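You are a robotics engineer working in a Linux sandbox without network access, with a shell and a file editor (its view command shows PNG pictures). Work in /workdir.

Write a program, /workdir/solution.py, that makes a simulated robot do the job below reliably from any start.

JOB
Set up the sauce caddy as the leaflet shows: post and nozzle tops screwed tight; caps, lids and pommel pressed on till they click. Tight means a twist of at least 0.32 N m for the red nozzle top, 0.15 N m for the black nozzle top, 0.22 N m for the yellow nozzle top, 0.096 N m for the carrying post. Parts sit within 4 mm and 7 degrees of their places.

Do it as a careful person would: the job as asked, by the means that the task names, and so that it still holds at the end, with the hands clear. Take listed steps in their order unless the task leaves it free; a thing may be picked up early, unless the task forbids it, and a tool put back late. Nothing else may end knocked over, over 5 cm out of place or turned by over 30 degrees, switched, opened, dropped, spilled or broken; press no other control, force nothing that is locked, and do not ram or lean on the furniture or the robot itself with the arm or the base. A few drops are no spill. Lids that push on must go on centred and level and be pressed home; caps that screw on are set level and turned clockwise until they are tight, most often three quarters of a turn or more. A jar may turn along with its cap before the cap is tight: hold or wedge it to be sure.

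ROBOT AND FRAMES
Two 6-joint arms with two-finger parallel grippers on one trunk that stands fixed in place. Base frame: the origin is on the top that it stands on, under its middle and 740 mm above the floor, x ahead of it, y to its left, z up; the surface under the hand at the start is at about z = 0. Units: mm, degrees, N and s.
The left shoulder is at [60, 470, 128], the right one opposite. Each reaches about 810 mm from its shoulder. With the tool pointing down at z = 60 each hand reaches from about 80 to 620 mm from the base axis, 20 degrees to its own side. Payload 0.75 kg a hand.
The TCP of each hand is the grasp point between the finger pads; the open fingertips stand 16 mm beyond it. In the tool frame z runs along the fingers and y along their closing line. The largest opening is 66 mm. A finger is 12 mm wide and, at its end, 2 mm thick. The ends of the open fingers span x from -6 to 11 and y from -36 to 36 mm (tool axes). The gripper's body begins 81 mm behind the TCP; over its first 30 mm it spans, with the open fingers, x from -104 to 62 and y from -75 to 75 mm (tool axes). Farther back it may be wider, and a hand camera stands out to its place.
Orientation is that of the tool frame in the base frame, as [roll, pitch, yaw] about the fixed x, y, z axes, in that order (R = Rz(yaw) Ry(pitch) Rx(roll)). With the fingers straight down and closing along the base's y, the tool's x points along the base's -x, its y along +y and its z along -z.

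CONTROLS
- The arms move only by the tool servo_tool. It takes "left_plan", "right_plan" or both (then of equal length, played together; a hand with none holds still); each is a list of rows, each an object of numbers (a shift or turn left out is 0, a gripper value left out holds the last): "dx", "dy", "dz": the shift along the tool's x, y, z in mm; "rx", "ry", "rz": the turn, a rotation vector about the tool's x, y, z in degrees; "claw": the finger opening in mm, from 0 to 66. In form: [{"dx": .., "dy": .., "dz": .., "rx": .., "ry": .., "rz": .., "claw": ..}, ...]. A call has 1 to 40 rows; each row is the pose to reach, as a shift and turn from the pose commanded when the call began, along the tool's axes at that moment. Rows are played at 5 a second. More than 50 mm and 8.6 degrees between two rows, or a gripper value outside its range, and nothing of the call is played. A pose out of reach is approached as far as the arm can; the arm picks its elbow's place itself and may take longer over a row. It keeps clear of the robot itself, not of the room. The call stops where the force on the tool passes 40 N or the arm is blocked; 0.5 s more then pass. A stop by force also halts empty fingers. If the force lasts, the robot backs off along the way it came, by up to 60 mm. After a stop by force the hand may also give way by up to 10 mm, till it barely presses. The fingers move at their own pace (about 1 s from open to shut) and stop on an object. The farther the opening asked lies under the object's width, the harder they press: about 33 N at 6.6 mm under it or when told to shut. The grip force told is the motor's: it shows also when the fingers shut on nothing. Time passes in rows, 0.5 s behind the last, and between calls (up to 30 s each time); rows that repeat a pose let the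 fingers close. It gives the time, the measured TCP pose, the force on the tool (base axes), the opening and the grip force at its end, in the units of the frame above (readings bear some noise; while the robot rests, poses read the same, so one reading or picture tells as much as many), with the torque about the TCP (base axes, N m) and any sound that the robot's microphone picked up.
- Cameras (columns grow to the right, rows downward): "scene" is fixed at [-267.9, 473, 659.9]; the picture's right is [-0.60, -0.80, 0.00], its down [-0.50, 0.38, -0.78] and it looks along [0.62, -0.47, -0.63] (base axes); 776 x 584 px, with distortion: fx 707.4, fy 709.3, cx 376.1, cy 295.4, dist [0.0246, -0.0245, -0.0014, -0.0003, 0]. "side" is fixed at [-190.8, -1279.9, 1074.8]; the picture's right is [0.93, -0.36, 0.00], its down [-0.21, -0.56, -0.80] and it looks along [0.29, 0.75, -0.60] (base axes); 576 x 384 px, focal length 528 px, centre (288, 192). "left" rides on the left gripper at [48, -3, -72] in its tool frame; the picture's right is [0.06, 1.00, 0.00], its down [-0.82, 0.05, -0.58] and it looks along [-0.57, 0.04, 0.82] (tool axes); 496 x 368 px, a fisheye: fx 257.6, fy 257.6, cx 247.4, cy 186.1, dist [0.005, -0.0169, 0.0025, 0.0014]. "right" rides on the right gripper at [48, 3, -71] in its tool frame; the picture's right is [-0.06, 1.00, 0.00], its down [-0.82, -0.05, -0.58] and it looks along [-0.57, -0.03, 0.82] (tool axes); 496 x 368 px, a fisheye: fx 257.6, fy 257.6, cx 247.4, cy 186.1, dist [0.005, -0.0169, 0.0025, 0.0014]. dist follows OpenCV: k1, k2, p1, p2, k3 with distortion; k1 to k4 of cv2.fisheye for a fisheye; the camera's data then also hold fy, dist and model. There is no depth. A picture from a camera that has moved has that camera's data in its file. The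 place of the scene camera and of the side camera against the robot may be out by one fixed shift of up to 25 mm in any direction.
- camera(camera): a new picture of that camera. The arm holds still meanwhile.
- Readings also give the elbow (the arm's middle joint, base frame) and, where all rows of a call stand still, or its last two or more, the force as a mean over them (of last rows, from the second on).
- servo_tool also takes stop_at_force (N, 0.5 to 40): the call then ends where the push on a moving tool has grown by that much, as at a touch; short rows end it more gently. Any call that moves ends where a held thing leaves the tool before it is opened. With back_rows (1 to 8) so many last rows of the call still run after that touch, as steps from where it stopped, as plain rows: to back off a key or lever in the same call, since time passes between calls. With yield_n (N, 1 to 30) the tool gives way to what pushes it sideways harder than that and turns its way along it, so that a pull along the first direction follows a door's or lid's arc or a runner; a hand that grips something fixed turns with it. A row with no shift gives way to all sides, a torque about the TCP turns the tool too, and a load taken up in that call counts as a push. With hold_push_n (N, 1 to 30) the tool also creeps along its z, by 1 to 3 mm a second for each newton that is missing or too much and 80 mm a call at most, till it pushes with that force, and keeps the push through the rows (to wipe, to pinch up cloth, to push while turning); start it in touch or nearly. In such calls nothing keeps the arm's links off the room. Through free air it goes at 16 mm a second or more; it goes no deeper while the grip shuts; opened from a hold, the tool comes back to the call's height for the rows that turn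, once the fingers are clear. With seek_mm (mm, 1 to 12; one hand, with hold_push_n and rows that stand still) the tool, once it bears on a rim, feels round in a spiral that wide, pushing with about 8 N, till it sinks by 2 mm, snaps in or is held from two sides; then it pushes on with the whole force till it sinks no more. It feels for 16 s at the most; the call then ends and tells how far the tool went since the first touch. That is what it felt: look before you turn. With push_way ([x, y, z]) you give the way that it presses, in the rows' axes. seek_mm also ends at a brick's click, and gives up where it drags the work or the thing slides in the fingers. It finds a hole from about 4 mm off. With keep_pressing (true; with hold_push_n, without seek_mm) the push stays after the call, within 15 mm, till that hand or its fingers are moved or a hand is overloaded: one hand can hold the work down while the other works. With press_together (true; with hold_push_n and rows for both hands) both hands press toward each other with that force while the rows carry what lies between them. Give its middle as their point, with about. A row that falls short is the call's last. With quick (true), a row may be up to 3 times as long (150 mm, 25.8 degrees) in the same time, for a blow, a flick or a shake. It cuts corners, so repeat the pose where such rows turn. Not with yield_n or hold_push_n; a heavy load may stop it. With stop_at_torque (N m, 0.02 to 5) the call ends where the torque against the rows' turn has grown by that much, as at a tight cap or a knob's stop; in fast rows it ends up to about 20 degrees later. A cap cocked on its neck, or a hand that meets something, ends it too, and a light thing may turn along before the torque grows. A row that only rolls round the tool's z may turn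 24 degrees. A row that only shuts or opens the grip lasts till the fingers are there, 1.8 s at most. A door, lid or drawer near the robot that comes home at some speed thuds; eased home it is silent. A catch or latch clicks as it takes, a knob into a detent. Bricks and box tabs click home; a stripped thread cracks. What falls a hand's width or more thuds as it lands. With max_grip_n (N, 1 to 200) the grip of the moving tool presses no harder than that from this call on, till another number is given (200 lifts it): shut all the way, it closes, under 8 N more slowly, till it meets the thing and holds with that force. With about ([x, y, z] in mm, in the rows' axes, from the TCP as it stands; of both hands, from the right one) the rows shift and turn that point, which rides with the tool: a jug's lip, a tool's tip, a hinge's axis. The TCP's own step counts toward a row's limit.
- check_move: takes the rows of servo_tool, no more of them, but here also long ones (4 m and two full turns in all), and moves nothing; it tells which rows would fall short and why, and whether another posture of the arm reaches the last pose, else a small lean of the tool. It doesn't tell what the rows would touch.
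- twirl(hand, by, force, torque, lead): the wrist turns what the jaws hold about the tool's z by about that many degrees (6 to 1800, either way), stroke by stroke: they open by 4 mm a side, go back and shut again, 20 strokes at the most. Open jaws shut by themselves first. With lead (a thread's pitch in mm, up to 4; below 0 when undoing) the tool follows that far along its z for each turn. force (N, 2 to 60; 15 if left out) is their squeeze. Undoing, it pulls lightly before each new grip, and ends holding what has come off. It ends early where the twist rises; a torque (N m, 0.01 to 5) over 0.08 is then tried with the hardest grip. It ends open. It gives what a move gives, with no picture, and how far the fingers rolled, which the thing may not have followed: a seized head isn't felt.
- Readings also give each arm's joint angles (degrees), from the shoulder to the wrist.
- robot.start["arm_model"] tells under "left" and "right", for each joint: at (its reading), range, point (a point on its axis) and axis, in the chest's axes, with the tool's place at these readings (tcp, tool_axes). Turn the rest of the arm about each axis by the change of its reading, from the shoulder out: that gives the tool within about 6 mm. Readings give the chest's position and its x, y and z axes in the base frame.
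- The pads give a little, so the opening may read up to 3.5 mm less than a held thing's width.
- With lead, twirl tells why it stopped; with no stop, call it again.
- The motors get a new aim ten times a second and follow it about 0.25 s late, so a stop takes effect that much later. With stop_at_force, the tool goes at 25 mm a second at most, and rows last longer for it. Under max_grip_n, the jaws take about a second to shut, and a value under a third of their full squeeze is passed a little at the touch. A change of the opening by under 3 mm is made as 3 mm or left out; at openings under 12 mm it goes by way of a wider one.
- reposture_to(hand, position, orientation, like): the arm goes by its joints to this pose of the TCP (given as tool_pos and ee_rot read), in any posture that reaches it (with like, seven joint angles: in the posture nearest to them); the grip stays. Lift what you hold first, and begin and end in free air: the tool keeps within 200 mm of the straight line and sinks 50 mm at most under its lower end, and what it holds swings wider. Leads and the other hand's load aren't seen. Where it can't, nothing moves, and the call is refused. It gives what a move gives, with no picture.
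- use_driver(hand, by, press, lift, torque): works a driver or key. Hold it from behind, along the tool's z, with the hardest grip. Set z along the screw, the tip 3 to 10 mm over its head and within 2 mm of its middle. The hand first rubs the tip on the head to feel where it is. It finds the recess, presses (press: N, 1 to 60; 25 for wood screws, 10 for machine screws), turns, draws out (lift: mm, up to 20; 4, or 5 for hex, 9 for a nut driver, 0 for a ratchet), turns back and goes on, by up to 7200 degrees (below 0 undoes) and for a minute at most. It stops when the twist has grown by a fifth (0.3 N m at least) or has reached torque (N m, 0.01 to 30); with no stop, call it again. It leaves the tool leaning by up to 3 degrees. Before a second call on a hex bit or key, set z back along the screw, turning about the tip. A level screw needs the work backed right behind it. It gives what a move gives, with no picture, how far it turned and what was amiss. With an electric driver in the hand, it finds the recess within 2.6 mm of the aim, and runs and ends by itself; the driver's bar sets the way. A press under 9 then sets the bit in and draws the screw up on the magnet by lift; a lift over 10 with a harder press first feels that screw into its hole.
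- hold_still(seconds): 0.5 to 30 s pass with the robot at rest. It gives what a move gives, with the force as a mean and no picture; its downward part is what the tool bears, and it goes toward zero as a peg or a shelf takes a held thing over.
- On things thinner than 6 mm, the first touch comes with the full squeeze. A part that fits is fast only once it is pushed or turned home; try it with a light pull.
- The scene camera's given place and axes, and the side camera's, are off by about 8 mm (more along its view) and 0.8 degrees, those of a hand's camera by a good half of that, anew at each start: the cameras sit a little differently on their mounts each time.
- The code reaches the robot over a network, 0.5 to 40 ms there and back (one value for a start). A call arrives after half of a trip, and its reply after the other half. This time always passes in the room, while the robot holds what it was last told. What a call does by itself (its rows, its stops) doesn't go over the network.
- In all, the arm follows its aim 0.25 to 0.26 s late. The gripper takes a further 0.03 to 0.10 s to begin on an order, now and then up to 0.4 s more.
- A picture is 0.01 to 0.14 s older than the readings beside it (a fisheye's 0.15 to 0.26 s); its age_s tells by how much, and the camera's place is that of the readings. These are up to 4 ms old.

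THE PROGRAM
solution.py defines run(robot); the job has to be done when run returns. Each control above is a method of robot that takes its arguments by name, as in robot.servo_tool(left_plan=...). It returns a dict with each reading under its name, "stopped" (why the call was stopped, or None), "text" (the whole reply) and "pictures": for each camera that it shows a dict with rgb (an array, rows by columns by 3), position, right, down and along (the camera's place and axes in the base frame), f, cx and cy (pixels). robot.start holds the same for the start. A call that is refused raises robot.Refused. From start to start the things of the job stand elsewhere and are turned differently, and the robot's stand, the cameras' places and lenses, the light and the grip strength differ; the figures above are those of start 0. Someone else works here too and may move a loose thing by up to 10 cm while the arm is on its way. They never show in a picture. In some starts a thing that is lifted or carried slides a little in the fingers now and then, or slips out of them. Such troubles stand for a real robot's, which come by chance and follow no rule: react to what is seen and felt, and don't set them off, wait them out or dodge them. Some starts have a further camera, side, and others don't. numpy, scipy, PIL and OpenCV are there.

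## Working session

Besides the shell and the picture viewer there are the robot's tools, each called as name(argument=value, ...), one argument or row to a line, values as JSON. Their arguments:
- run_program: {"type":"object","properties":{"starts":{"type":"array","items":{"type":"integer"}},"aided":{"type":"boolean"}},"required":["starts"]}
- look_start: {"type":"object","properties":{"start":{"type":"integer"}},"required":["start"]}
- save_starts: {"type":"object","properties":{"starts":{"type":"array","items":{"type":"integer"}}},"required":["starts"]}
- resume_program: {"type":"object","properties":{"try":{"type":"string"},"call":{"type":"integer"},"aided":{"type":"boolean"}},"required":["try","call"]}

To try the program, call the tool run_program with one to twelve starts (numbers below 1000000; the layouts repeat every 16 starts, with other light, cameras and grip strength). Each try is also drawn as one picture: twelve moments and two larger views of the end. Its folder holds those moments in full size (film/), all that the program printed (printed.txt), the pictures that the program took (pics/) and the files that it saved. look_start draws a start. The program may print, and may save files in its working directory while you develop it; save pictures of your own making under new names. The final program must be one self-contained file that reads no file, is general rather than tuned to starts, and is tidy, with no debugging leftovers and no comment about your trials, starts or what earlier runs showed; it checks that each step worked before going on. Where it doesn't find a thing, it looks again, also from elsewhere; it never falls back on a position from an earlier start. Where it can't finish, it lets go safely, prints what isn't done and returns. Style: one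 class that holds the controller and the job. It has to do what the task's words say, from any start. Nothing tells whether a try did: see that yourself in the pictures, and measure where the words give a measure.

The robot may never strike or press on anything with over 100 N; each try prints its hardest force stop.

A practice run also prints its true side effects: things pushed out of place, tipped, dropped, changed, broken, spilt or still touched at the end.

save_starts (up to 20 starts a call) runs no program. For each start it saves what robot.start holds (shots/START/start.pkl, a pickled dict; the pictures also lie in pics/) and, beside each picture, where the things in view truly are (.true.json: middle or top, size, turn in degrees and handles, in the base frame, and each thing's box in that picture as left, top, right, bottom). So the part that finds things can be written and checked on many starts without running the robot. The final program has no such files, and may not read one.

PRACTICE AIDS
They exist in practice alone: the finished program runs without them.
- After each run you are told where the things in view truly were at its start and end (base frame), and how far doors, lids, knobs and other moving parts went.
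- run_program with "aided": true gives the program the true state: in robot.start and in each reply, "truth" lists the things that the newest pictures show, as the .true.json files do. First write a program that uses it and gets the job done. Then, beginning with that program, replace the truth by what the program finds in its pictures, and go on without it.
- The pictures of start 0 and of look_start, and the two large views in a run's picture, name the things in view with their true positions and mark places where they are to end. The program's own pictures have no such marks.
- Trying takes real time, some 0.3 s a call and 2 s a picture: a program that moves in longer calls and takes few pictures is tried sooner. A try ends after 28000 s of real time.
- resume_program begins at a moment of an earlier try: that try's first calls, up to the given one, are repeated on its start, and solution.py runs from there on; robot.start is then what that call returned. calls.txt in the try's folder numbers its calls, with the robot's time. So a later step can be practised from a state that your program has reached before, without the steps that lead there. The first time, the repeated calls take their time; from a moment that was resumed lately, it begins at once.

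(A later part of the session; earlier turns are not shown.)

```bash
cd /workdir; cat src/c_sense.py src/d_move.py
```

```text
from b_vision import *
# ---------------------------------------------------------------- the robot and its job

# An arm's model: joint offsets, sag at shoulder and elbow, camera mount, origin of the caddy.
MODEL_GUESS = np.array([0, 0, 0, 0, 0, 0, 0.04, 0.04, 0, 0, 0, 0, 0, 0, 280, -30, 0])
MODEL_SPREAD = np.array([0.8, 0.4, 0.4, 2.5, 2, 2.5, 0.1, 0.15, 6, 6, 6, 0.4, 0.4, 0.4, 200, 200, 1.5])
POSE_NOISE = np.diag(np.array([0.35, 0.35, 0.35, 0.07, 0.07, 0.07]) ** 2)
MOUNT_NOISE = np.diag(np.array([0.2, 0.2, 0.2, 0.1, 0.1, 0.15]) ** 2)


def softened(weight, noise):
    return np.linalg.solve(np.eye(6) + weight @ noise, weight)


def joint_errors(model, q):
    errors = np.broadcast_to(model[:6], q.shape).copy()
    fore = np.sin(np.radians(q[..., 1] + q[..., 2]))
    errors[..., 1] += model[6] * (np.sin(np.radians(q[..., 1] + 11)) + fore) / 1.5
    errors[..., 2] += model[7] * fore
    return errors


SAUCES = {'red': 120, 'black': 40, 'yellow': -40}
RELISHES = {'green': 120, 'orange': 40, 'blue': -40}
SPOONS = {'first': ((150, 115), (55, -118)), 'second': ((150, 65), (0, -118)),
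          'third': ((150, 15), (-55, -118))}
POST_STAND = (150, -55)
# The caddy's own rings, sockets, holders and stud: x, y, radius, top.
FIXTURES = ([(50, y, 28.7, 43) for y in SAUCES.values()]
            + [(-50, y, 29.5, 29) for y in RELISHES.values()]
            + [(*holder, 9, 31) for holder, _ in SPOONS.values()]
            + [(*socket, 8.5, 45) for _, socket in SPOONS.values()] + [(0, 0, 3, 27)])
# The feet of the arms and of the camera pole, in the base frame.
FEET = [(60, 470, 102, 75), (60, -470, 102, 75), (0, 0, 52, 100)]
POLE = np.array([(0, 0, 60), (-200, 0, 690.0)])
LYING = about(EZ, np.arange(0, 360, 30.0))[..., 0]


def first(pair):
    return pair[0]


def level_grid(radius, step):
    count = int(radius / step)
    return step * np.mgrid[-count:count + 1, -count:count + 1, 0:1].reshape(3, -1).T


class Sense:
    def __init__(self, robot):
        self.robot, self.now = robot, robot.start
        self.arms = {hand: SimpleNamespace(model=MODEL_GUESS.copy(), mount=None, fingers=None,
                                           sights=[], aim=self.reading(hand), adrift=True,
                                           drift=np.zeros(6), way=np.zeros(6), held=None,
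                                           parked=True, busy=False) for hand in SIDE}
        self.parts = {}
        self.gains = {hand: np.ones(3) for hand in SIDE}
        for kind, colours in (('bottle', ('red', 'yellow', 'black')), ('pot', RELISHES),
                              ('lid', RELISHES), ('nozzle', SAUCES), ('pommel', ['brown']),
                              ('cap', SAUCES)):
            for colour in colours:
                self.add_part(f'{colour} {kind}', kind, colour)
        self.add_part('post', 'post', 'steel', pose([*POST_STAND, TRAY_FLOOR]))
        for name, (holder, _) in SPOONS.items():
            self.add_part(f'{name} spoon', 'spoon', 'pale', pose([*holder, TRAY_FLOOR]))

    def add_part(self, name, kind, colour, frame=None):
        self.parts[name] = SimpleNamespace(name=name, kind=kind, colour=colour, frame=frame,
                                           in_hand=None, done=False)

    def standing_about(self, *except_for):
        """The parts whose places are known and that no hand holds."""
        return [part for part in self.parts.values() if part.frame is not None
                and part.in_hand is None and not any(part is other for other in except_for)]

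    # ------------------------------------------------------------ readings and calibration

    def reading(self, hand):
        rotation = Rotation.from_euler('xyz', self.now[hand + '_ee_rot'], degrees=True)
        return pose(self.now[hand + '_tool_pos'], rotation.as_matrix())

    def joints(self, hand):
        return backward(hand, self.reading(hand))

    def gap(self, hand):
        return self.now[hand + '_finger_gap']

    def modelled(self, hand, q, model):
        return pose(-model[14:]) @ forward(hand, q + joint_errors(model, q))

    def tool(self, hand):
        """Where the tool truly is."""
        return self.modelled(hand, self.joints(hand), self.arms[hand].model)

    def joints_for(self, hand, frames):
        """The joint readings at which the tool truly is at these poses."""
        arm = self.arms[hand]
        q = backward(hand, pose(arm.model[14:]) @ frames)
        return q - joint_errors(arm.model, q)

    def calibrate(self, hand):
        """Fits the arm's model to all camera poses that were measured so far."""
        arm = self.arms[hand]
        q, cameras, weights = (np.array(column) for column in zip(*arm.sights))
        weights = np.concatenate([weights, [arm.fingers[1]]])

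        def misfit(model):
            mount = nudged(arm.mount, model[8:14])
            return np.vstack([twist_between(cameras, self.modelled(hand, q, model) @ mount),
                              twist_between(arm.fingers[0], mount)])

        prior = np.diag(1 / MODEL_SPREAD ** 2)
        for step in range(4):
            error = misfit(arm.model)
            slopes = np.stack([misfit(arm.model + 0.01 * e) - error for e in np.eye(17)], -1) / 0.01
            size = np.einsum('ni,nij,nj->n', error, weights, error)
            trust = 1 / (1 + size / 12) if step else np.ones(len(size))
            weighted = np.swapaxes(slopes, 1, 2) @ weights * trust[:, None, None]
            pull = (weighted @ error[..., None]).sum(0)[:, 0] + prior @ (arm.model - MODEL_GUESS)
            arm.model = arm.model - np.linalg.solve((weighted @ slopes).sum(0) + prior, pull)

    def snap(self, hand):
        """A picture of a hand's camera, in the tool's frame."""
        arm = self.arms[hand]
        shot = self.robot.camera(camera=hand)['pictures'][hand]
        view = SimpleNamespace(rgb=shot['rgb'], hand=hand, gap=self.gap(hand), masks={},
                               focus=np.array([shot['f'], shot['fy']]),
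                               centre=np.array([shot['cx'], shot['cy']]),
                               lens=np.append(np.flip(shot['dist']), 1))
        axes = np.array([shot['right'], shot['down'], shot['along']]).T
        camera = pose(shot['position'], Rotation.from_matrix(axes).as_matrix())
        if arm.mount is None:
            arm.mount = inverse(self.reading(hand)) @ camera
        if len(arm.sights) == 0:
            mount, weight = fit_mount(view, arm.mount)
            arm.fingers = mount, softened(weight, MOUNT_NOISE)
            arm.model[8:14] = twist_between(arm.mount, mount)
        view.q = backward(hand, camera @ inverse(arm.mount))
        view.camera = nudged(arm.mount, arm.model[8:14])
        rows, columns = np.indices(view.rgb.shape[:2])
        rim = np.hypot(columns - view.centre[0], rows - view.centre[1]) > 262
        rim[:2] = rim[-2:] = rim[:, :2] = rim[:, -2:] = True
        view.free = np.uint8(~rim & (silhouette(view, finger_bodies(view.gap), 2) == 0))
        return view

    def place_view(self, view):
        arm = self.arms[view.hand]
        view.tool = self.modelled(view.hand, view.q, arm.model)
        view.camera = view.tool @ nudged(arm.mount, arm.model[8:14])

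    def look(self, hand):
        """Takes a picture and improves the calibration with the tray and plate in it."""
        arm, view = self.arms[hand], self.snap(hand)
        self.place_view(view)
        things = [b for part in self.standing_about() for b in bodies(part)] + self.held_bodies(view)
        usable = view.free & (1 - silhouette(view, things, 3))
        if not arm.sights:
            view.camera = pose(search_tray(view)) @ view.camera
            spread, reaches, needed = [30, 30, 8, 3, 3, 3], (25, 25, 20, 20, 15, 15, 10, 10), 140
        elif len(arm.sights) < 4:
            spread, reaches, needed = [5, 5, 3, 1, 1, 1], (16, 16, 12, 10), 60
        else:
            spread, reaches, needed = [2, 2, 2, 0.5, 0.5, 0.5], (), 30
        prior = np.diag(1 / np.square(spread))
        weight, view.agree = fit_camera(view, usable, prior, reaches + (7, 5, 4, 3, 3))
        if view.agree >= needed:
            arm.sights.append((view.q, view.camera, softened(weight, POSE_NOISE)))
            self.calibrate(hand)
        self.place_view(view)
        bare = silhouette(view, [TRAY]) & usable & (1 - silhouette(view, [PLATE], 4))
        if np.count_nonzero(bare) > 3000 and view.agree >= needed:
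            tray = np.median(view.rgb[bare > 0], axis=0)
            gain = TRAY_COLOUR / tray
            if tray.max() > 245:
                gain = self.gains[hand] / self.gains[hand][2] * gain[2]
            self.gains[hand] = gain
        view.gain = self.gains[hand]
        return view

    # ------------------------------------------------------------ finding things

    def held_bodies(self, view):
        part = self.arms[view.hand].held
        return [] if part is None else bodies(part, view.tool @ part.in_hand)

    def usable(self, view, part):
        """The pixels where no other known thing hides the part or could be taken for it."""
        eye, hiding = view.camera[:3, 3], [] if part.in_hand is not None else self.held_bodies(view)
        distance = np.inf if part.frame is None else np.linalg.norm(middle(part) - eye)
        for other in self.standing_about(part):
            alike = other.colour == part.colour or part.colour in ('black', 'brown')
            if alike or np.linalg.norm(middle(other) - eye) < distance and other.kind != 'spoon':
                hiding += bodies(other)
        if part.colour == 'black':
            origin = self.arms[view.hand].model[14:]
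            hiding += [lathe((r, 0), (r, top)) + [x, y, 0] - origin for x, y, r, top in FEET]
            elbow = arm_points(view.hand, view.q)[0]
            for a, b, r in ((*POLE, 24), (shoulder(view.hand), elbow, 50),
                            (shoulder(view.hand) - 90 * EZ, shoulder(view.hand), 62),
                            (shoulder(view.hand) - [190, 0, 90], shoulder(view.hand) - 90 * EZ, 62)):
                joints = np.linspace(a, b, 4) - origin
                hiding += [np.vstack([r * BALL + c, r * BALL + d]) for c, d in zip(joints, joints[1:])]
            hiding += [lathe((6, 30), (6, 45)) + [*socket, 0] for _, socket in SPOONS.values()]
        return view.free & (1 - silhouette(view, hiding, 1))

    def search(self, part, views, spots, axes):
        """The best resting pose for a part in these views, and how well it agrees with them."""
        usables = [self.usable(view, part) for view in views]
        found = [self.search_near(part, views, usables, frame, [frame[:3, 2]], 9.0)
                 for frame in likely_poses(part, views, usables, spots, axes)]
        return max(found, key=first, default=(0.0, None))

    def search_near(self, part, views, usables, frame, axes, radius):
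        """The same within a radius around a pose."""
        if part.colour == 'black':
            views = [shaded(view, bodies(part, frame), usable) for view, usable in zip(views, usables)]
        spots = carry(frame, HEIGHT[part.kind] / 2 * EZ[None]) + level_grid(radius, 1.5)
        rough = [best_trial(part, resting(part.kind, spots, axis), views, usables) for axis in axes]
        found = []
        for _, frame in sorted(rough, key=first)[-3:]:
            spread = [20, 20, 0.15, 0.01, 0.01, 30 if abs(frame[2, 2]) < 0.7 else 0.01]
            frame, share = fit_part(part, frame, views, usables, spread)
            found.append(((agreement(part, frame, views, usables) + share) / 2, frame))
        return max(found, key=first)
from c_sense import *


def box_points(low, high, step=14.0):
    """Points on the faces of a box."""
    axes = [np.linspace(a, b, int(np.ceil((b - a) / step)) + 1) for a, b in zip(low, high)]
    points = np.array(np.meshgrid(*axes)).reshape(3, -1).T
    return points[((points == low) | (points == high)).any(1)]


PAD = np.array([0.5, 0, 10.5])
# The +y finger with the jaws shut, in sections: z, x from and to, y from and to.
FINGER = [(16, -2, 6, 0, 2), (11, -4, 9, 0.5, 4.5), (5, -6, 11, 1, 7), (-3, -9, 12, 2, 10.5),
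          (-12, -12, 14, 3, 14.5), (-22, -16, 16, 4, 19), (-33, -20, 19, 5, 23),
          (-44, -24, 22, 6, 27), (-55, -28, 30, 7, 30), (-67, -30, 30, 7, 31), (-81, -30, 30, 7, 31)]
FINGER_POINTS = np.array([(x, y, z) for z, x0, x1, y0, y1 in FINGER[:-1]
                          for x in np.linspace(x0, x1, 3 + (z < -20)) for y in (y0, y1)])
FINGER_BOXES = np.array([[(b[1], a[3], b[0]), (b[2], b[4], a[0])] for a, b in zip(FINGER, FINGER[1:])])
HAND_BOXES = np.array([[(-28, -75, -110), (30, 75, -81)], [(38, -16, -92), (62, 16, -62)],
                       [(-104, -23, -135), (-58, 23, -85)], [(-58, -20, -140), (-28, 20, -110)],
                       [(-34, -38, -170), (36, 38, -110)]])
HAND_POINTS = np.vstack([box_points(*box, step) for box, step in zip(HAND_BOXES, (14, 14, 16, 20, 20))])
STIFFNESS = np.array([0.75, 5.0, 4.4, 0.18, 0.65, 0.18])  # N m a degree


def cylinder_distance(points, radius, low, high):
    side = np.hypot(points[..., 0], points[..., 1]) - radius
    end = np.maximum(low - points[..., 2], points[..., 2] - high)
    return np.hypot(np.maximum(side, 0), np.maximum(end, 0)) + np.minimum(np.maximum(side, end), 0)


def hand_distance(points, gap):
    """Distance from a hand of points that are given in its tool frame."""
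    boxes = np.concatenate([FINGER_BOXES + gap / 2 * EY, HAND_BOXES])
    points = np.stack([points[..., 0], abs(points[..., 1]), points[..., 2]], -1)[..., None, :]
    outside = np.maximum(boxes[:, 0] - points, points - boxes[:, 1])
    return (np.linalg.norm(np.maximum(outside, 0), axis=-1) + np.minimum(outside.max(-1), 0)).min(-1)


def rod_distance(points, a, b):
    share = np.clip((points - a) @ (b - a) / ((b - a) @ (b - a)), 0, 1)
    return np.linalg.norm(points - a - share[..., None] * (b - a), axis=-1)


def eased(count):
    share = np.arange(1, count + 1) / count
    return 0.55 * share + 0.45 * share ** 2 * (3 - 2 * share)


def joint_play(q):
    """By how much the joints sag under their aim, and by how much friction holds them back."""
    upper = np.radians(q[1])
    out = (59.55 * np.cos(upper) + 300 * np.sin(upper) + 300 * np.sin(upper + np.radians(q[2]))) / 100
    return (np.array([0, 0.05 - 0.23 * out, -0.45, 0, 0, 0]),
            np.array([0.12, 0.1 + 0.13 * out, 0.36, 0.14, 0.18, 0.12]))


class Trouble(Exception):
    """A step went wrong in a way that a new attempt may mend."""


class Move(Sense):
    # ------------------------------------------------------------ clearance

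    def hand_points(self, gap):
        finger = FINGER_POINTS + gap / 2 * EY
        return np.vstack([finger, finger * [1, -1, 1], HAND_POINTS])

    def clearance(self, hand, q, gap, load=None, ignore=()):
        """Least distance between the arm, at each row of joint readings, and all else.

        load is a part and its pose in the tool frame; it counts as a piece of the arm.
        """
        arm = self.arms[hand]
        origin = arm.model[14:]
        elbow, wrist, axes = arm_points(hand, q + joint_errors(arm.model, q))
        local = self.hand_points(gap)
        if load is not None:
            local = np.vstack([local, carry(load[1], skin(load[0].kind, 14, 4))])
            ignore = (*ignore, load[0])
        points = carry(pose(wrist + 200 * axes[..., 2] - origin, axes), local)
        fore = wrist[:, None] + (elbow - wrist)[:, None] * np.linspace(0, 1, 9)[:, None] - origin
        points = np.concatenate([points, fore], 1)
        radii = np.append(np.zeros(len(local)), [42, 42, 36, 33, 33, 36, 40, 45, 50])
        x, y, z = np.moveaxis(points, -1, 0)
        shelf = np.stack([148 - x, y + 90, abs(z - 425) - 12], -1)
        leaflet = np.stack([0.89 * (200 + 0.5 * z - x), abs(y) - 235, z - 285], -1)
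        away = np.minimum(shelf.max(-1), leaflet.max(-1))
        low_by_design = np.append(10 * (local[:, 2] > -20), np.zeros(9))
        away = np.minimum(away, np.minimum(390 - x, z - floor_at(points) + low_by_design))
        away = np.minimum(away, rod_distance(points + origin, *POLE) - 24)
        least = (away - radii).min(1)
        solids = [(pose(origin * -1 + [x, y, 0]), r, 0, top) for x, y, r, top in FEET]
        solids += [(pose(shoulder(hand) * [1, 1, 0] - origin), 62, 0, 175)]
        solids += [(pose([x, y, 0]), r, 0, top) for x, y, r, top in FIXTURES]
        for part in self.standing_about(*ignore):
            solids += [(part.frame, max(r for r, _ in piece), piece[0][1], piece[-1][1])
                       for piece in PROFILES[part.kind]]
        low, high = points.min(1) - 45, points.max(1) + 45
        for frame, radius, bottom, top in solids:
            ends = carry(frame, np.array([bottom * EZ, top * EZ]))
            near = ((high > ends.min(0) - radius) & (low < ends.max(0) + radius)).all(1)
            if near.any():
                inside = carry(inverse(frame), points[near])
                away = cylinder_distance(inside, radius, bottom, top) - radii
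                least[near] = np.minimum(least[near], away.min(1))
        other = OTHER[hand]
        station = (self.joints(other) if self.arms[other].busy
                   else self.joints_for(other, self.rest_pose(other)))
        elbow, wrist, axes = arm_points(other, station)
        for a, b, radius in ((elbow, wrist, 45), (wrist, wrist + 200 * axes[:, 2], 45),
                             (wrist + 85 * axes[:, 2], wrist + 90 * axes[:, 2], 110)):
            away = rod_distance(points[:, ::5] + origin, a, b) - radius - radii[::5]
            least = np.minimum(least, away.min(1))
        return least

    def load(self, hand):
        part = self.arms[hand].held
        return None if part is None else (part, part.in_hand)

    def stretch(self, hand, a, b, step=8.0):
        """Joint readings from a to b, so dense that nothing on the hand skips more than step."""
        size = abs(b - a) @ np.radians([500, 500, 400, 150, 250, 110]) * 0.7
        return np.linspace(a, b, int(size / step) + 2)

    def route(self, hand, start, goal, gap, margin):
        """Corners of a clear path through joint space, or None."""
        load = self.load(hand)
        ends = self.clearance(hand, np.array([start, goal]), gap, load)
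        ends_at = forward(hand, np.array([start, goal]))

        def clear(a, b):
            q = self.stretch(hand, a, b)
            apart = np.linalg.norm(forward(hand, q)[:, None, :3, 3] - ends_at[:, :3, 3], axis=-1)
            wanted = np.minimum(margin, (ends - 1.5 + 0.15 * apart).min(1))
            return all((self.clearance(hand, q[k], gap, load) >= wanted[k]).all()
                       for k in (slice(None, None, 6), slice(None)))

        def drawn_back(q):
            frame = forward(hand, q)
            inward = unit((shoulder(hand) - frame[:3, 3]) * [1, 1, 0])
            shifts = [up * EZ + back * inward for up in (25, 55, 90, 140, 200)
                      for back in (0, 25, 60, 110, 170)]
            shifts += [-far * frame[:3, 2] for far in (40, 90)]
            shifts += [far * frame[:3, 0] * [1, 1, 0] for far in (-70, -30, 30, 70)]
            trials = backward(hand, pose(np.array(shifts)) @ frame)
            trials = trials[joint_room(trials) > 0]
            return trials[self.clearance(hand, trials, gap, load) > margin] if len(trials) else trials

        if clear(start, goal):
            return [goal]
        home = self.joints_for(hand, self.rest_pose(hand))
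        nodes = np.vstack([start, goal, drawn_back(start), drawn_back(goal), home,
                           np.append(home[:5], start[5]), np.append(home[:5], goal[5])])
        costs = (abs(nodes[:, None] - nodes) * [1.5, 1.5, 1, 1, 1, 1]).max(-1) + 12
        checked = {(0, 1): False}
        costs[0, 1] = np.inf
        for _ in range(250):
            total, before = dijkstra(np.where(np.isinf(costs), 0, costs), indices=0,
                                     return_predecessors=True)
            if np.isinf(total[1]):
                break
            chain = [1]
            while chain[0] != 0:
                chain.insert(0, before[chain[0]])
            for edge in zip(chain, chain[1:]):
                if edge not in checked:
                    checked[edge] = clear(*nodes[list(edge)])
                if not checked[edge]:
                    costs[edge] = np.inf
                    break
            else:
                return list(nodes[chain[1:]])
        return None

    def rest_pose(self, hand):
        return pose(np.array([235, 300 * SIDE[hand], 290]) - self.arms[hand].model[14:], DOWN)

    # ------------------------------------------------------------ moving

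    def call(self, tool, **arguments):
        self.now = getattr(self.robot, tool)(**arguments)
        return self.now

    def anchor(self, hand):
        """Makes the robot's commanded pose known again, in free air."""
        arm = self.arms[hand]
        try:
            self.call('reposture_to', hand=hand,
                      position=[float(v) for v in self.now[hand + '_tool_pos']],
                      orientation=[float(v) for v in self.now[hand + '_ee_rot']])
        except self.robot.Refused:
            pass

    def send(self, hand, aims, claw=None, **options):
        """Plays commanded poses; tells whether all of them were played."""
        arm, poses = self.arms[hand], [self.arms[hand].aim]
        for aim in aims:
            twist = twist_between(poses[-1], aim)
            count = int(max(np.linalg.norm(twist[:3]) / 48, np.linalg.norm(twist[3:]) / 8.0)) + 1
            poses += list(nudged(poses[-1], np.arange(1, count + 1)[:, None] / count * twist))
        poses = np.array(poses[1:])
        while len(poses):
            rows = twist_between(np.eye(4), inverse(arm.aim) @ poses[:40])
            jumps = np.linalg.norm(np.diff(rows[:, 3:], axis=0), axis=1)
            rows = rows[:1 + np.append(jumps > 8.55, True).argmax()]
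            plan = [dict(zip(('dx', 'dy', 'dz', 'rx', 'ry', 'rz'), map(float, row))) for row in rows]
            if claw is not None:
                plan[0]['claw'] = float(np.clip(claw, 0, OPEN))
            reply = self.call('servo_tool', **{hand + '_plan': plan}, **options)
            arm.aim, poses = poses[len(rows) - 1], poses[len(rows):]
            if reply['stopped'] or 'out of reach' in reply['text']:
                arm.aim, arm.adrift = self.reading(hand), True
                return False
        return True

    def follow(self, hand, path, rest=0, free=True, strain=0.0, **options):
        """Leads the joints through these readings, with an aim ahead to beat their friction.

        In free air it learns from where they end how far off their aim is just now.
        """
        arm, aims = self.arms[hand], []
        start = held = self.joints(hand)
        way, run = arm.way * [0, 0.8, 0.8, 0, 0, 0], np.zeros(6)
        for q in path:
            step = np.where(abs(q - held) > 0.02, q - held, 0)
            run = np.where(step * run < 0, 0, run) + step
            way, held = np.where(run, np.sign(run), way), held + step
            sag, friction = joint_play(q)
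            way = np.where(abs(strain) > 0.3 * friction, np.sign(strain), way)
            aims.append(forward(hand, q + sag + arm.drift + way * friction + strain))
        played, arm.way = self.send(hand, aims + aims[-1:] * rest, **options), np.sign(way)
        if played and free:
            lead, moved = backward(hand, arm.aim) - self.joints(hand) - sag, self.joints(hand) - start
            arm.drift = np.where((moved * way > 0.05) | (abs(run) > 0.8),
                                 lead - np.sign(way) * friction,
                                 np.clip(arm.drift, lead - friction, lead + friction))
        return played

    def travel(self, hand, goal, claw=None, rest=1):
        """Takes the tool to a pose by a path that is clear of everything."""
        arm, other = self.arms[hand], self.arms[OTHER[hand]]
        if not (other.parked or other.busy):
            self.park(OTHER[hand])
        arm.parked = False
        if arm.adrift:
            arm.aim, arm.adrift = self.reading(hand), False
            self.anchor(hand)
        arm.drift = 0.6 * arm.drift
        here, there = self.joints(hand), self.joints_for(hand, goal)
        gap = max(self.gap(hand), claw or 0)
        routes = (self.route(hand, here, there, gap, margin) for margin in (14, 8, 3))
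        corners = joint_room(there) > -1 and next(filter(None, routes), None)
        if not corners:
            raise Trouble('no clear way for the arm')
        path = []
        for a, b in zip([here] + corners, corners):
            whole = forward(hand, np.linspace(a, b, 9))
            steps = 8 * twist_between(whole[:-1], whole[1:])
            count = max(np.linalg.norm(steps[:, :3], axis=1).max() / 34,
                        np.linalg.norm(steps[:, 3:], axis=1).max() / 6.2, abs(b - a).max() / 9)
            path += list(a + (b - a) * eased(int(count) + 1)[:, None])
        if not self.follow(hand, path, claw=claw, rest=rest):
            raise Trouble('the arm was stopped on its way')

    def park(self, hand):
        self.travel(hand, self.rest_pose(hand), rest=0)
        self.arms[hand].parked = True

    def slide(self, hand, goal, step=12.0, **options):
        """Takes the tool toward a pose in a straight line, as far as the arm reaches."""
        here = self.tool(hand)
        twist = twist_between(here, goal)
        count = int(max(np.linalg.norm(twist[:3]) / step, np.linalg.norm(twist[3:]) / 5)) + 1
        path = self.joints_for(hand, nudged(here, eased(count)[:, None] * twist))
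        path = path[:np.append(joint_room(path) > -4, False).argmin()]
        return len(path) > 0 and self.follow(hand, path, **options)

    def miss(self, hand, goal, point=10 * EZ):
        """How far a point that rides with the tool is from where the goal would have it."""
        return carry(self.tool(hand), point[None])[0] - carry(goal, point[None])[0]

    def settle(self, hand, goal, point=10 * EZ, within=(0.5, 0.5, 0.8), tries=8):
        """Corrects the tool till that point is where the goal has it."""
        for _ in range(tries):
            if (abs(self.miss(hand, goal, point)) < within).all():
                break
            self.slide(hand, goal)
        return self.miss(hand, goal, point)

    def claw(self, hand, opening, rows=2, **options):
        self.send(hand, [self.arms[hand].aim] * rows, claw=opening, **options)
        return self.gap(hand)

    def roll(self, hand, by, step=20.0, rest=0, **options):
        """Turns the last joint alone, clockwise as seen along the tool; tells if it got there."""
        arm = self.arms[hand]
        count = int(np.ceil(abs(by) / step))
        rows = [{'rz': float(by * min(k + 1, count) / count)} for k in range(count + rest)]
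        stopped = self.call('servo_tool', **{hand + '_plan': rows}, **options)['stopped']
        arm.aim = self.reading(hand) if stopped else arm.aim @ pose(rotation=about(EZ, by))
        return not stopped

    def rolled(self, hand):
        """The last joint's angle, clockwise as seen along the tool."""
        return -SIDE[hand] * self.joints(hand)[5]

    def bear(self, hand, goal, force, point=PAD, **options):
        """Strains the joints so that the tool, if it is held at the goal, exerts this force."""
        q, model, spot = self.joints_for(hand, goal), self.arms[hand].model, pose(point)
        here = self.modelled(hand, q, model) @ spot
        levers = twist_between(here, self.modelled(hand, q + 0.01 * np.eye(6), model) @ spot) / 0.01
        strain = np.degrees(levers[:, :3] @ force) / 1000 / STIFFNESS
        return self.follow(hand, [q], free=False, strain=strain, **options)

    def twist(self, hand):
        """The torque with which the wrist turns clockwise."""
        return -float(self.reading(hand)[:3, 2] @ self.now[hand + '_moment'])
```

```bash
cd /workdir; cat src/e_job.py src/f_steps.py
```

```text
from d_move import *

GRIP_HEIGHT = {'post': 108, 'bottle': 76, 'nozzle': 8, 'cap': 10.5, 'pot': 34, 'lid': 7.5,
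               'spoon': 54, 'pommel': 22.5}
LYING_GRIP = {'post': 85, 'bottle': 60, 'nozzle': 8, 'cap': 9.5, 'pot': 24, 'lid': 6, 'spoon': 50,
              'pommel': 22.5}
GRIP_WIDTH = {'post': 18, 'bottle': 48, 'nozzle': 40, 'cap': 14, 'pot': 49, 'lid': 57, 'spoon': 8,
              'pommel': 38}
# From where, in the tool's frame, the open fingers close in on each kind of part.
APPROACH = {'post': (34, 0, 0), 'bottle': (0, 0, -50), 'nozzle': (0, 0, -40), 'cap': (0, 0, -35),
            'pot': (0, 0, -35), 'lid': (0, 0, -35), 'spoon': (0, 0, -35), 'pommel': (0, 0, -35)}
YAWS = np.arange(0, 360, 15.0)
LEANS = [(lean, lean) for lean in (0, 12, -12, 24, -24, 36, -36, 48, -48)]
TIPPING = [(43, -37), (-37, 43)]
# Where each camera looks to find the loose things: x, y and the way it faces.
SURVEY = {'left': [(60, 400, 70), (130, 230, 0), (40, 130, -80), (-30, 320, -170), (-170, 260, -170)],
          'right': [(80, -280, 0), (40, -110, 80), (-30, -300, 170), (-190, -260, 170)]}


def cost(way):
    return way.cost


def opening_for(kind):
    return min(OPEN, GRIP_WIDTH[kind] + 22.0)


def backed(tool, distance):
    return tool @ pose(-distance * EZ)


class Handle(Move):
    def rate(self, hand, tools, gap, load=None, ignore=()):
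        """A cost for each tool pose: high near limits and things, infinite where it won't do."""
        q = self.joints_for(hand, tools)
        room = joint_room(q)
        costs = np.full(len(q), np.inf)
        if (room > 0).any():
            space = self.clearance(hand, q[room > 0], gap, load, ignore)
            costs[room > 0] = np.where(space > 2, 40 * np.maximum(0, 1 - space / 12) ** 2, np.inf)
        return costs + 12 * np.maximum(0, 1 - room / 12)

    def effort(self, hand, tools):
        return np.nan_to_num(abs(self.joints_for(hand, tools) - self.joints(hand)).max(-1)) / 40

    def viewpoint(self, hand, target, distance, yaw=None):
        """A tool pose from which the camera has a free look at the target."""
        yaws, leans = (a.ravel() for a in np.meshgrid(YAWS, (0, -12, 12, 24, 36)))
        axes = facing(yaws, leans)
        mount = self.arms[hand].mount[:3, 3]
        tools = pose(target - axes @ (mount + distance * unit(np.array([-0.22, 0, 1]))), axes)
        costs = self.rate(hand, tools, self.gap(hand), self.load(hand)) + abs(leans + 4) / 6
        costs += self.effort(hand, tools) if yaw is None else abs((yaws - yaw + 180) % 360 - 180) / 8
        if np.isinf(costs.min()):
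            raise Trouble('no place to look from')
        return tools[costs.argmin()]

    def survey(self):
        self.views = []
        for hand in SIDE:
            self.anchor(hand)
            self.arms[hand].adrift = False
            tool = self.tool(hand)
            self.slide(hand, pose([min(0, 225 - self.reading(hand)[0, 3]), 0, 0]) @ tool, 35)
        for hand, side in SIDE.items():
            first = np.array([230, 200 * side, 330]) - self.arms[hand].model[14:]
            self.travel(hand, pose(first, DOWN), claw=OPEN)
            self.views.append(self.look(hand))
            for x, y, yaw in SURVEY[hand]:
                self.travel(hand, self.viewpoint(hand, np.array([x, y, 0]), 385, yaw))
                self.views.append(self.look(hand))
            self.park(hand)
        for view in self.views:
            self.place_view(view)
        for part in self.parts.values():
            if part.frame is None:
                hand = 'left' if part.colour in SAUCES else 'right'
                spots = np.mgrid[-380:290:4.0, -560:620:4.0, 0:1].reshape(3, -1).T
                spots = spots[(spots[:, 1] * SIDE[hand] > -60)
                              & (spots[:, 0] + self.arms[hand].model[14] > -110)]
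                axes = [EZ, *LYING[:6]] if part.kind == 'cap' else [EZ]
                part.score, frame = self.search(part, [v for v in self.views if v.hand == hand], spots, axes)
                if part.score > 0.3:
                    part.frame = frame

    def plan(self, part, place, leans, hands=tuple(SIDE), judge=None, ignore=()):
        """The cheapest way to take a part and set it down on a place.

        leans are those of the tool, in pairs for taking and setting down. judge gives a cost
        to each way that the part's axis may then point.
        """
        best, axis = SimpleNamespace(cost=np.inf), part.frame[:3, 2]
        gap, approach = opening_for(part.kind), pose(APPROACH[part.kind])
        heading = np.degrees(np.arctan2(axis[1], axis[0]))
        families = [YAWS] if abs(axis[2]) > 0.7 else [[heading], [heading + 180]]
        height = GRIP_HEIGHT[part.kind] if axis[2] > 0.7 else LYING_GRIP[part.kind]
        for (lean, lean_there), hand, yaws in itertools.product(leans, hands, families):
            takes = pose(part.frame[:3, 3] + height * axis, facing(yaws, lean)) @ pose(-PAD)
            grips, axes = inverse(part.frame) @ takes, facing(YAWS, lean_there)
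            turned = axes @ grips[0, :3, :3].T
            liked = abs(lean - 3) / 5 + (np.zeros(len(YAWS)) if judge is None else judge(turned[:, :, 2]))
            if liked.min() >= best.cost:
                continue
            lowest = (np.vstack(BODIES[part.kind]) @ turned[0, 2]).min()
            feet = place - lowest * EZ - HEIGHT[part.kind] / 2 * turned[:, :, 2] * [1, 1, 0]
            puts = pose(feet, turned) @ grips[0]
            take, put = (np.max([self.rate(hand, poses, gap, ignore=[part, *ignore]) for poses
                                 in (tools, raised(tools, rise), tools @ approach)], axis=0)
                         for tools, rise in ((takes, 28), (puts, 40)))
            rolls = [np.nan_to_num(self.joints_for(hand, tools)[:, 5]) for tools in (takes, puts)]
            costs = ((take + self.effort(hand, takes))[:, None] + put + liked
                     + abs(rolls[0][:, None] - rolls[1]) / 60)
            if part.kind == 'spoon' and axis[2] > 0.7:
                costs = np.where(np.eye(len(YAWS)), costs, np.inf)
            i, j = np.unravel_index(costs.argmin(), costs.shape)
            if costs[i, j] < best.cost:
                best = SimpleNamespace(cost=costs[i, j], hand=hand, grip=grips[i], lean=lean,
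                                       goal=puts[j] @ inverse(grips[i]))
        return best

    def free_spots(self, part, middle_y, count=4):
        """Level places near that y of the base with room for the part and a hand."""
        origin = self.arms['left'].model[14:]
        spots = np.mgrid[100:420:15.0, -330:331:15.0, 0:1].reshape(3, -1).T - origin * [1, 1, 0]
        size = max(RADIUS[part.kind], 0 if part.frame[2, 2] > 0.7 else HEIGHT[part.kind] / 2)
        floors = floor_at(spots[:, None] + (size + 12) * CIRCLE)
        spots[:, 2] = floors[:, 0]
        things = [(*fixture[:2], fixture[2] + fixture[3] / 2) for fixture in FIXTURES]
        things += [(x - origin[0], y - origin[1], r + top / 2) for x, y, r, top in FEET]
        things += [(*middle(other)[:2], RADIUS[other.kind] + middle(other)[2])
                   for other in self.standing_about(part)]
        things = np.array(things)
        room = (np.linalg.norm(spots[:, None, :2] - things[:, :2], axis=-1) - things[:, 2]).min(1) - size
        merit = np.minimum(room, 70) - 0.3 * np.hypot(*(spots + origin - [170, middle_y, 0])[:, :2].T)
        merit[(np.ptp(floors, axis=1) > 0) | (room < 12)] = -np.inf
        best = []
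        while len(best) < count and merit.max() > -np.inf:
            best.append(spots[merit.argmax()])
            merit[np.linalg.norm(spots - best[-1], axis=1) < 50] = -np.inf
        return best

    def hand_over(self, part, place, leans, ignore):
        """The cheapest way to set an upright part down where it can better be taken from."""
        best, frame = SimpleNamespace(cost=np.inf), part.frame
        for spot in self.free_spots(part, 0):
            way = self.plan(part, spot, LEANS)
            if way.cost < best.cost:
                part.frame = way.goal
                way.cost += self.plan(part, place, leans, ignore=ignore).cost
                part.frame = frame
                best = min(best, way, key=cost)
        return best

    def righting(self, part):
        """The next move that brings a part that lies, or stands on its head, nearer to upright."""
        side = np.sign(middle(part)[1] + self.arms['left'].model[15])
        spots = self.free_spots(part, 0, 3) + self.free_spots(part, 150 * side, 2)

        def upward(axes):
            return np.where(axes[:, 2] > 0.9, 0, np.inf)

        def handy(spot, hand):
            outward = unit((spot + self.arms[hand].model[14:] - shoulder(hand)) * [1, 1, 0])
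            return lambda axes: np.where(abs(axes[:, 2]) < 0.4, 6 + 6 * axes @ outward, np.inf)

        if abs(part.frame[2, 2]) < 0.7:
            way = min((self.plan(part, spot, TIPPING, judge=upward) for spot in spots), key=cost)
            if way.cost < 24:
                return way
        leans = LEANS[:5] if abs(part.frame[2, 2]) < 0.7 else TIPPING
        return min((self.plan(part, spot, leans, [hand], handy(spot, hand))
                    for spot in spots for hand in SIDE), key=cost)

    def best_fit(self, part, view, frames, spread, axes=np.eye(3), pivot=None):
        """Fits the part's outline from each of these poses; gives the best score and its pose."""
        usable, found = self.usable(view, part), []
        if part.colour == 'black':
            view = shaded(view, bodies(part, frames[0]), usable)
        for k, frame in enumerate(frames):
            frame, score = fit_part(part, frame, [view], [usable], spread, axes, (8, 6, 4, 3, 3), pivot)
            if part.colour not in ('steel', 'pale'):
                score = (score + agreement(part, frame, [view], [usable])) / 2
            found.append((score - 0.05 * (k > 0), frame))
        return max(found, key=first)

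    def refit(self, part, view, radius=12.0):
        """Corrects where a loose part is from a near view."""
        axis = part.frame[:3, 2]
        if part.colour in ('steel', 'pale'):
            score, frame = self.best_fit(part, view, [part.frame], [0.7, 0.7, 0.3, 0.3, 0.3, 0.1])
        else:
            axes = [axis] if abs(axis[2]) > 0.7 else about(EZ, np.arange(-30, 31, 15)) @ axis
            score, frame = self.search_near(part, [view], [self.usable(view, part)], part.frame,
                                            axes, radius)
            if score < 0.45:
                raise Trouble(f'the {part.name} is not where it was')
        part.frame = pose(frame[:3, 3], swing(axis, frame[:3, 2]) @ part.frame[:3, :3])
        return score

    def check_hold(self, hand, view):
        """Measures how the held part lies in the fingers."""
        part = self.arms[hand].held
        if self.gap(hand) < GRIP_WIDTH[part.kind] / 2:
            raise Trouble(f'the {part.name} has slipped out')
        pads, grip = view.tool @ pose(PAD), pose(-PAD) @ part.in_hand
        if part.colour in ('steel', 'pale'):
            frames = [pads @ pose(down * EZ, about(EY, tilt)) @ grip
                      for down in (0, 4) for tilt in (0, -2, 2, -5, 5)]
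        else:
            x, z, tilt = np.mgrid[-5:5.1:1, -4:8.1:1.5, -12:12.1:3].reshape(3, -1)
            trials = pads @ pose(np.stack([x, 0 * x, z], -1), about(EY, tilt)) @ grip
            frames = [pads @ grip, best_trial(part, trials, [view], [self.usable(view, part)])[1]]
        score, frame = self.best_fit(part, view, frames, [0.6, 0.3, 0.6, 0.3, 0.5, 0.1], pads[:3, :3],
                                     inverse(grip)[:3, 3])
        if score > 0.45:
            part.in_hand = inverse(view.tool) @ frame
        return score

    def grip(self, hand, part):
        """Shuts the fingers on a part, which draws it into their middle."""
        gap = self.claw(hand, 0, max_grip_n=200)
        if not -4.5 < gap - GRIP_WIDTH[part.kind] < 2.5:
            self.claw(hand, opening_for(part.kind))
            raise Trouble(f'the fingers missed the {part.name}')
        grip = pose(-PAD) @ inverse(self.tool(hand)) @ part.frame
        grip = pose(rotation=swing(grip[:3, 2], unit(grip[:3, 2] * [1, 0, 1]))) @ grip
        grip[1, 3] = 0
        self.arms[hand].held, part.in_hand = part, pose(PAD) @ grip

    def take(self, part, hand, grip):
        approach = pose(APPROACH[part.kind])
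        self.travel(hand, part.frame @ grip @ approach, claw=opening_for(part.kind))
        self.refit(part, self.look(hand))
        self.settle(hand, part.frame @ grip @ approach, within=(3, 3, 8), tries=2)
        self.slide(hand, part.frame @ grip)
        self.settle(hand, part.frame @ grip, within=(1.5, 1.5, 2), tries=2)
        self.refit(part, self.look(hand), 6)
        self.settle(hand, part.frame @ grip, within=(0.9, 0.9, 1.5), tries=3)
        self.grip(hand, part)
        self.slide(hand, raised(self.tool(hand), 30), 8)

    def release(self, hand, frame):
        """Lets go of the part, which is then thought to be at frame, and draws back."""
        arm, part = self.arms[hand], self.arms[hand].held
        self.claw(hand, opening_for(part.kind))
        arm.held, part.in_hand, part.frame = None, None, frame
        self.slide(hand, self.tool(hand) @ pose(APPROACH[part.kind]), rest=1)

    def shift(self, part, way):
        """Takes a part and sets it down on a free spot."""
        hand = way.hand
        self.take(part, hand, way.grip)
        self.travel(hand, raised(way.goal @ inverse(part.in_hand), 22))
        self.check_hold(hand, self.look(hand))
        tool = way.goal @ way.grip
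        lowest = np.vstack(bodies(part, tool @ part.in_hand))[:, 2].min()
        self.slide(hand, raised(tool, floor_at(way.goal[:3, 3]) - lowest - 1), 8, free=False)
        frame = self.tool(hand) @ part.in_hand
        axis = np.sign(frame[2, 2]) * EZ if abs(frame[2, 2]) > 0.7 else unit(frame[:3, 2] * [1, 1, 0])
        self.release(hand, resting(part.kind, carry(frame, HEIGHT[part.kind] / 2 * EZ[None])[0], axis))
        self.refit(part, self.look(hand))

    def fetch(self, part, place, leans, ignore=()):
        """Takes a part so that it can be set on its place; gives the hand and the part's goal."""
        for _ in range(6):
            if part.frame[2, 2] > 0.7:
                way = self.plan(part, place, leans, ignore=ignore)
                detour = way if way.cost < 10 else self.hand_over(part, place, leans, ignore)
                if way.cost < detour.cost + 4:
                    self.take(part, way.hand, way.grip)
                    return way.hand, way.goal
            else:
                detour = self.righting(part)
            if np.isinf(detour.cost):
                break
            self.shift(part, detour)
        raise Trouble(f'there is no way to take the {part.name}')
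from e_job import *

# Steps across a rim, in units of the step that a fit forgives, to try one after another.
HOPS = np.vstack([np.zeros(3), np.zeros(3), CIRCLE[[0, 20, 10, 30]], 1.5 * CIRCLE[5::10], 2 * CIRCLE[::10]])
TIGHT = {'post': 0.096, 'red nozzle': 0.32, 'black nozzle': 0.15, 'yellow nozzle': 0.22}
# How high over the foot of its carrier each kind of part sits, once it is home.
SEAT = {'nozzle': 102, 'cap': 29, 'lid': 35, 'pommel': 158}
SPOON_LEANS = [(lean, lean) for lean in (24, 36, 48, 56, 64)]


def heading_of(tool):
    """The yaw toward which an upright tool's camera looks."""
    return np.degrees(np.arctan2(-tool[1, 0], -tool[0, 0]))


def canted(ring, way, angle):
    """The pose of a bottle that is tipped in its ring, over the edge of its foot."""
    foot = ring - min(2.5, angle / 2.5) * way + RADIUS['bottle'] * np.sin(np.radians(angle)) * EZ
    return pose(foot, about(np.cross(EZ, way), angle))


class Job(Handle):
    def sight(self, part, view):
        """Corrects where, seen from above, a part stands on the caddy."""
        trials = pose(level_grid(5, 1)) @ part.frame
        rough = best_trial(part, trials, [view], [self.usable(view, part)])[1]
        score, frame = self.best_fit(part, view, [part.frame, rough], [1, 1, 0.1, 0.01, 0.01, 0.01])
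        if score > 0.5:
            part.frame = pose((frame - part.frame)[:3, 3] * [1, 1, 0]) @ part.frame
        return score

    def lower(self, hand, goal, rim, entered, hop, carrier=None):
        """Lowers the held part toward its goal till its foot has got past a rim.

        rim is the height over the goal at which it would catch, entered one that shows it hasn't.
        """
        part = self.arms[hand].held
        self.travel(hand, raised(goal @ inverse(part.in_hand), rim + 14))
        for offset in hop * HOPS:
            view = self.look(hand)
            self.check_hold(hand, view)
            if carrier is not None:
                self.sight(carrier, view)
                goal = pose((carrier.frame - goal)[:3, 3] * [1, 1, 0]) @ goal
            foot, tool = part.in_hand[:3, 3], pose(offset) @ goal @ inverse(part.in_hand)
            self.settle(hand, raised(tool, rim + 6), foot, within=(0.6, 0.6, 2.5), tries=6)
            self.slide(hand, raised(tool, entered - 3), 5, free=False, rest=1)
            print('   entered', self.miss(hand, tool, foot))
            if self.miss(hand, tool, foot)[2] < entered:
                return tool
            self.slide(hand, raised(tool, rim + 12), rest=1)
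        raise Trouble(f'the {part.name} does not go in')

    def stand_in_ring(self, part, place, rim):
        hand, goal = self.fetch(part, place, LEANS)
        tool = self.lower(hand, goal, rim, rim - 5, 2.0)
        self.slide(hand, raised(tool, -1.5), 8, free=False)
        self.release(hand, goal)
        self.refit(part, self.look(hand), 5)

    def stand_in_socket(self, part, place):
        hand, goal = self.fetch(part, place, SPOON_LEANS)
        tool = self.lower(hand, goal, 30, 23, 1.5)
        self.slide(hand, raised(tool, -1.5), 5, free=False)
        print('   down', self.miss(hand, tool, part.in_hand[:3, 3]))
        self.release(hand, goal)
        self.refit(part, self.look(hand), 5)

    def around(self, part, height, yaw):
        """Upright tool poses whose pads are at this height of an upright part."""
        return pose(part.frame[:3, 3] + height * EZ, facing(yaw)) @ pose(-PAD)

    def reach_round(self, part, height):
        """Brings the open hand that has most room for turning round a part."""
        tools, gap = self.around(part, height, YAWS), GRIP_WIDTH[part.kind] + 12
        costs = {hand: np.minimum(self.rate(hand, tools, gap, ignore=[part]), 99) for hand in SIDE}
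        hand = min(SIDE, key=lambda h: costs[h].mean() + 2 * self.arms[h].parked)
        tool = tools[(costs[hand] + 2 * self.effort(hand, tools)).argmin()]
        if np.linalg.norm(self.miss(hand, tool)) > 15:
            self.travel(hand, raised(tool, 15), claw=opening_for(part.kind))
        self.settle(hand, tool, within=(1.5, 1.5, 3), tries=3)
        return hand

    def regrip(self, hand, part, height, rolled, squeeze):
        """Opens the fingers a little, rolls them to this angle, and grips the part again."""
        self.claw(hand, GRIP_WIDTH[part.kind] + 12)
        self.roll(hand, rolled - self.rolled(hand), 24)
        tool = self.around(part, height, heading_of(self.tool(hand)))
        self.settle(hand, tool, within=(0.8, 0.8, 1.8), tries=4)
        if abs(self.claw(hand, 0, max_grip_n=squeeze) - GRIP_WIDTH[part.kind] + 1.5) > 3:
            raise Trouble(f'the {part.name} is not between the fingers')

    def stroke(self, hand, part, height, squeeze, push, torque):
        """Turns a part clockwise as far as the wrist goes; tells whether it ran freely."""
        self.regrip(hand, part, height, -145, squeeze)
        if push:
            self.bear(hand, self.tool(hand), -push * EZ)
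        free = self.roll(hand, 145 - self.rolled(hand), 12, stop_at_torque=torque)
        if push or not free:
            self.bear(hand, self.tool(hand), 0 * EZ)
        return free

    def tighten(self, hand, part, steps):
        """Turns the gripped part on in small steps; tells whether it got tight."""
        twists, tight = [0.0], TIGHT[part.name]
        while len(twists) <= steps and np.mean(twists[-2:]) < 1.2 * tight + 0.07:
            self.roll(hand, 3 if twists[-1] > 0.12 else 6, 3, rest=3)
            twists.append(self.twist(hand))
        print('   twists', np.round(100 * np.array(twists)))
        return np.mean(twists[-2:]) >= 1.2 * tight + 0.07

    def set_post(self):
        post = self.parts['post']
        hand, goal = self.fetch(post, PLATE_TOP * EZ, LEANS)
        tool = self.lower(hand, goal, 14, 9, 2.5)
        self.slide(hand, raised(tool, 2), 3, free=False)
        self.claw(hand, opening_for('post'))
        self.arms[hand].held, post.in_hand, post.frame = None, None, pose(PLATE_TOP * EZ)

    def screw_post(self):
        post = self.parts['post']
        hand = self.reach_round(post, 115)
        for _ in range(9):
            if not self.stroke(hand, post, 115, 15, 0, 0.1):
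                self.regrip(hand, post, 115, min(self.rolled(hand), 40), 200)
                if self.tighten(hand, post, 16):
                    self.claw(hand, opening_for('post'))
                    return
        raise Trouble('the post does not get tight')

    def set_nozzle(self, nozzle, bottle):
        hand, goal = self.fetch(nozzle, bottle.frame[:3, 3] + SEAT['nozzle'] * EZ, LEANS)
        tool = self.lower(hand, goal, 12, 8.5, 1.5, bottle)
        self.slide(hand, raised(tool, 3), 3, free=False)
        print('   down', self.miss(hand, tool, nozzle.in_hand[:3, 3]))
        self.claw(hand, opening_for('nozzle'))
        self.arms[hand].held, nozzle.in_hand = None, None
        nozzle.frame = raised(bottle.frame, SEAT['nozzle'] + 5)

    def wedging(self, hand, nozzle, bottle, ring):
        """The way to cant a bottle, and the grip on its top, that leave most room for turning."""
        inward = unit((shoulder(hand) - self.arms[hand].model[14:] - ring) * [1, 1, 0])
        grips = pose((SEAT['nozzle'] + 8) * EZ, facing(YAWS)) @ pose(-PAD)
        load, choices = (nozzle, pose(PAD + 8 * EZ, DOWN)), []
        for way in about(EZ, YAWS)[..., 0]:
            costs = np.max([self.rate(hand, canted(ring, way, angle) @ grips, 40, load, [bottle])
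                            for angle in (0, 9, 18)], axis=0)
            costs = np.max([np.roll(costs, k) for k in range(5)], axis=0) + 0.01 * costs
            choices.append((costs.min() - 3 * way @ inward, way, grips[costs.argmin()]))
        cost, way, grip = min(choices, key=first)
        if np.isinf(cost):
            raise Trouble(f'there is no room to wedge the {bottle.name}')
        return way, grip

    def screw_nozzle(self, nozzle, bottle, ring):
        """Runs the top down under a push, then wedges the bottle in its ring for the last twist."""
        nozzle.frame = pose(ring + (SEAT['nozzle'] + 5) * EZ)
        hand = self.reach_round(nozzle, 8)
        way, grip = self.wedging(hand, nozzle, bottle, ring)
        for count in range(7):
            free = self.stroke(hand, nozzle, 8, 200, 12, 0.15)
            nozzle.frame = pose(ring + (SEAT['nozzle'] + max(0, 3 - 2 * count)) * EZ)
            if free and count < 2:
                continue
            self.regrip(hand, nozzle, 8, -SIDE[hand] * self.joints_for(hand, pose(ring) @ grip)[5], 200)
            self.slide(hand, canted(ring, way, 12) @ grip, 5, free=False)
            for _ in range(2):
                angle = np.degrees(np.arcsin((carry(self.tool(hand), PAD[None])[0] - ring + 2.5 * way) @ way / 110))
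                self.bear(hand, canted(ring, way, angle + 1) @ grip, 5 * way - 3 * EZ, rest=1)
                print('   cant', angle, self.miss(hand, canted(ring, way, angle) @ grip))
            tight = self.tighten(hand, nozzle, 14)
            print('   after', self.miss(hand, canted(ring, way, angle) @ grip))
            tool = self.around(nozzle, 8, heading_of(about(np.cross(EZ, way), -angle) @ self.tool(hand)[:3, :3]))
            self.slide(hand, raised(tool, 3), 5, free=False)
            self.slide(hand, raised(tool, -1), 3, free=False)
            if tight:
                self.claw(hand, opening_for('nozzle'))
                self.slide(hand, raised(tool, 40), rest=1)
                view = self.look(hand)
                self.sight(bottle, view)
                nozzle.frame = raised(bottle.frame, SEAT['nozzle'])
                self.sight(nozzle, view)
                return
        raise Trouble(f'the {nozzle.name} does not get tight')
```

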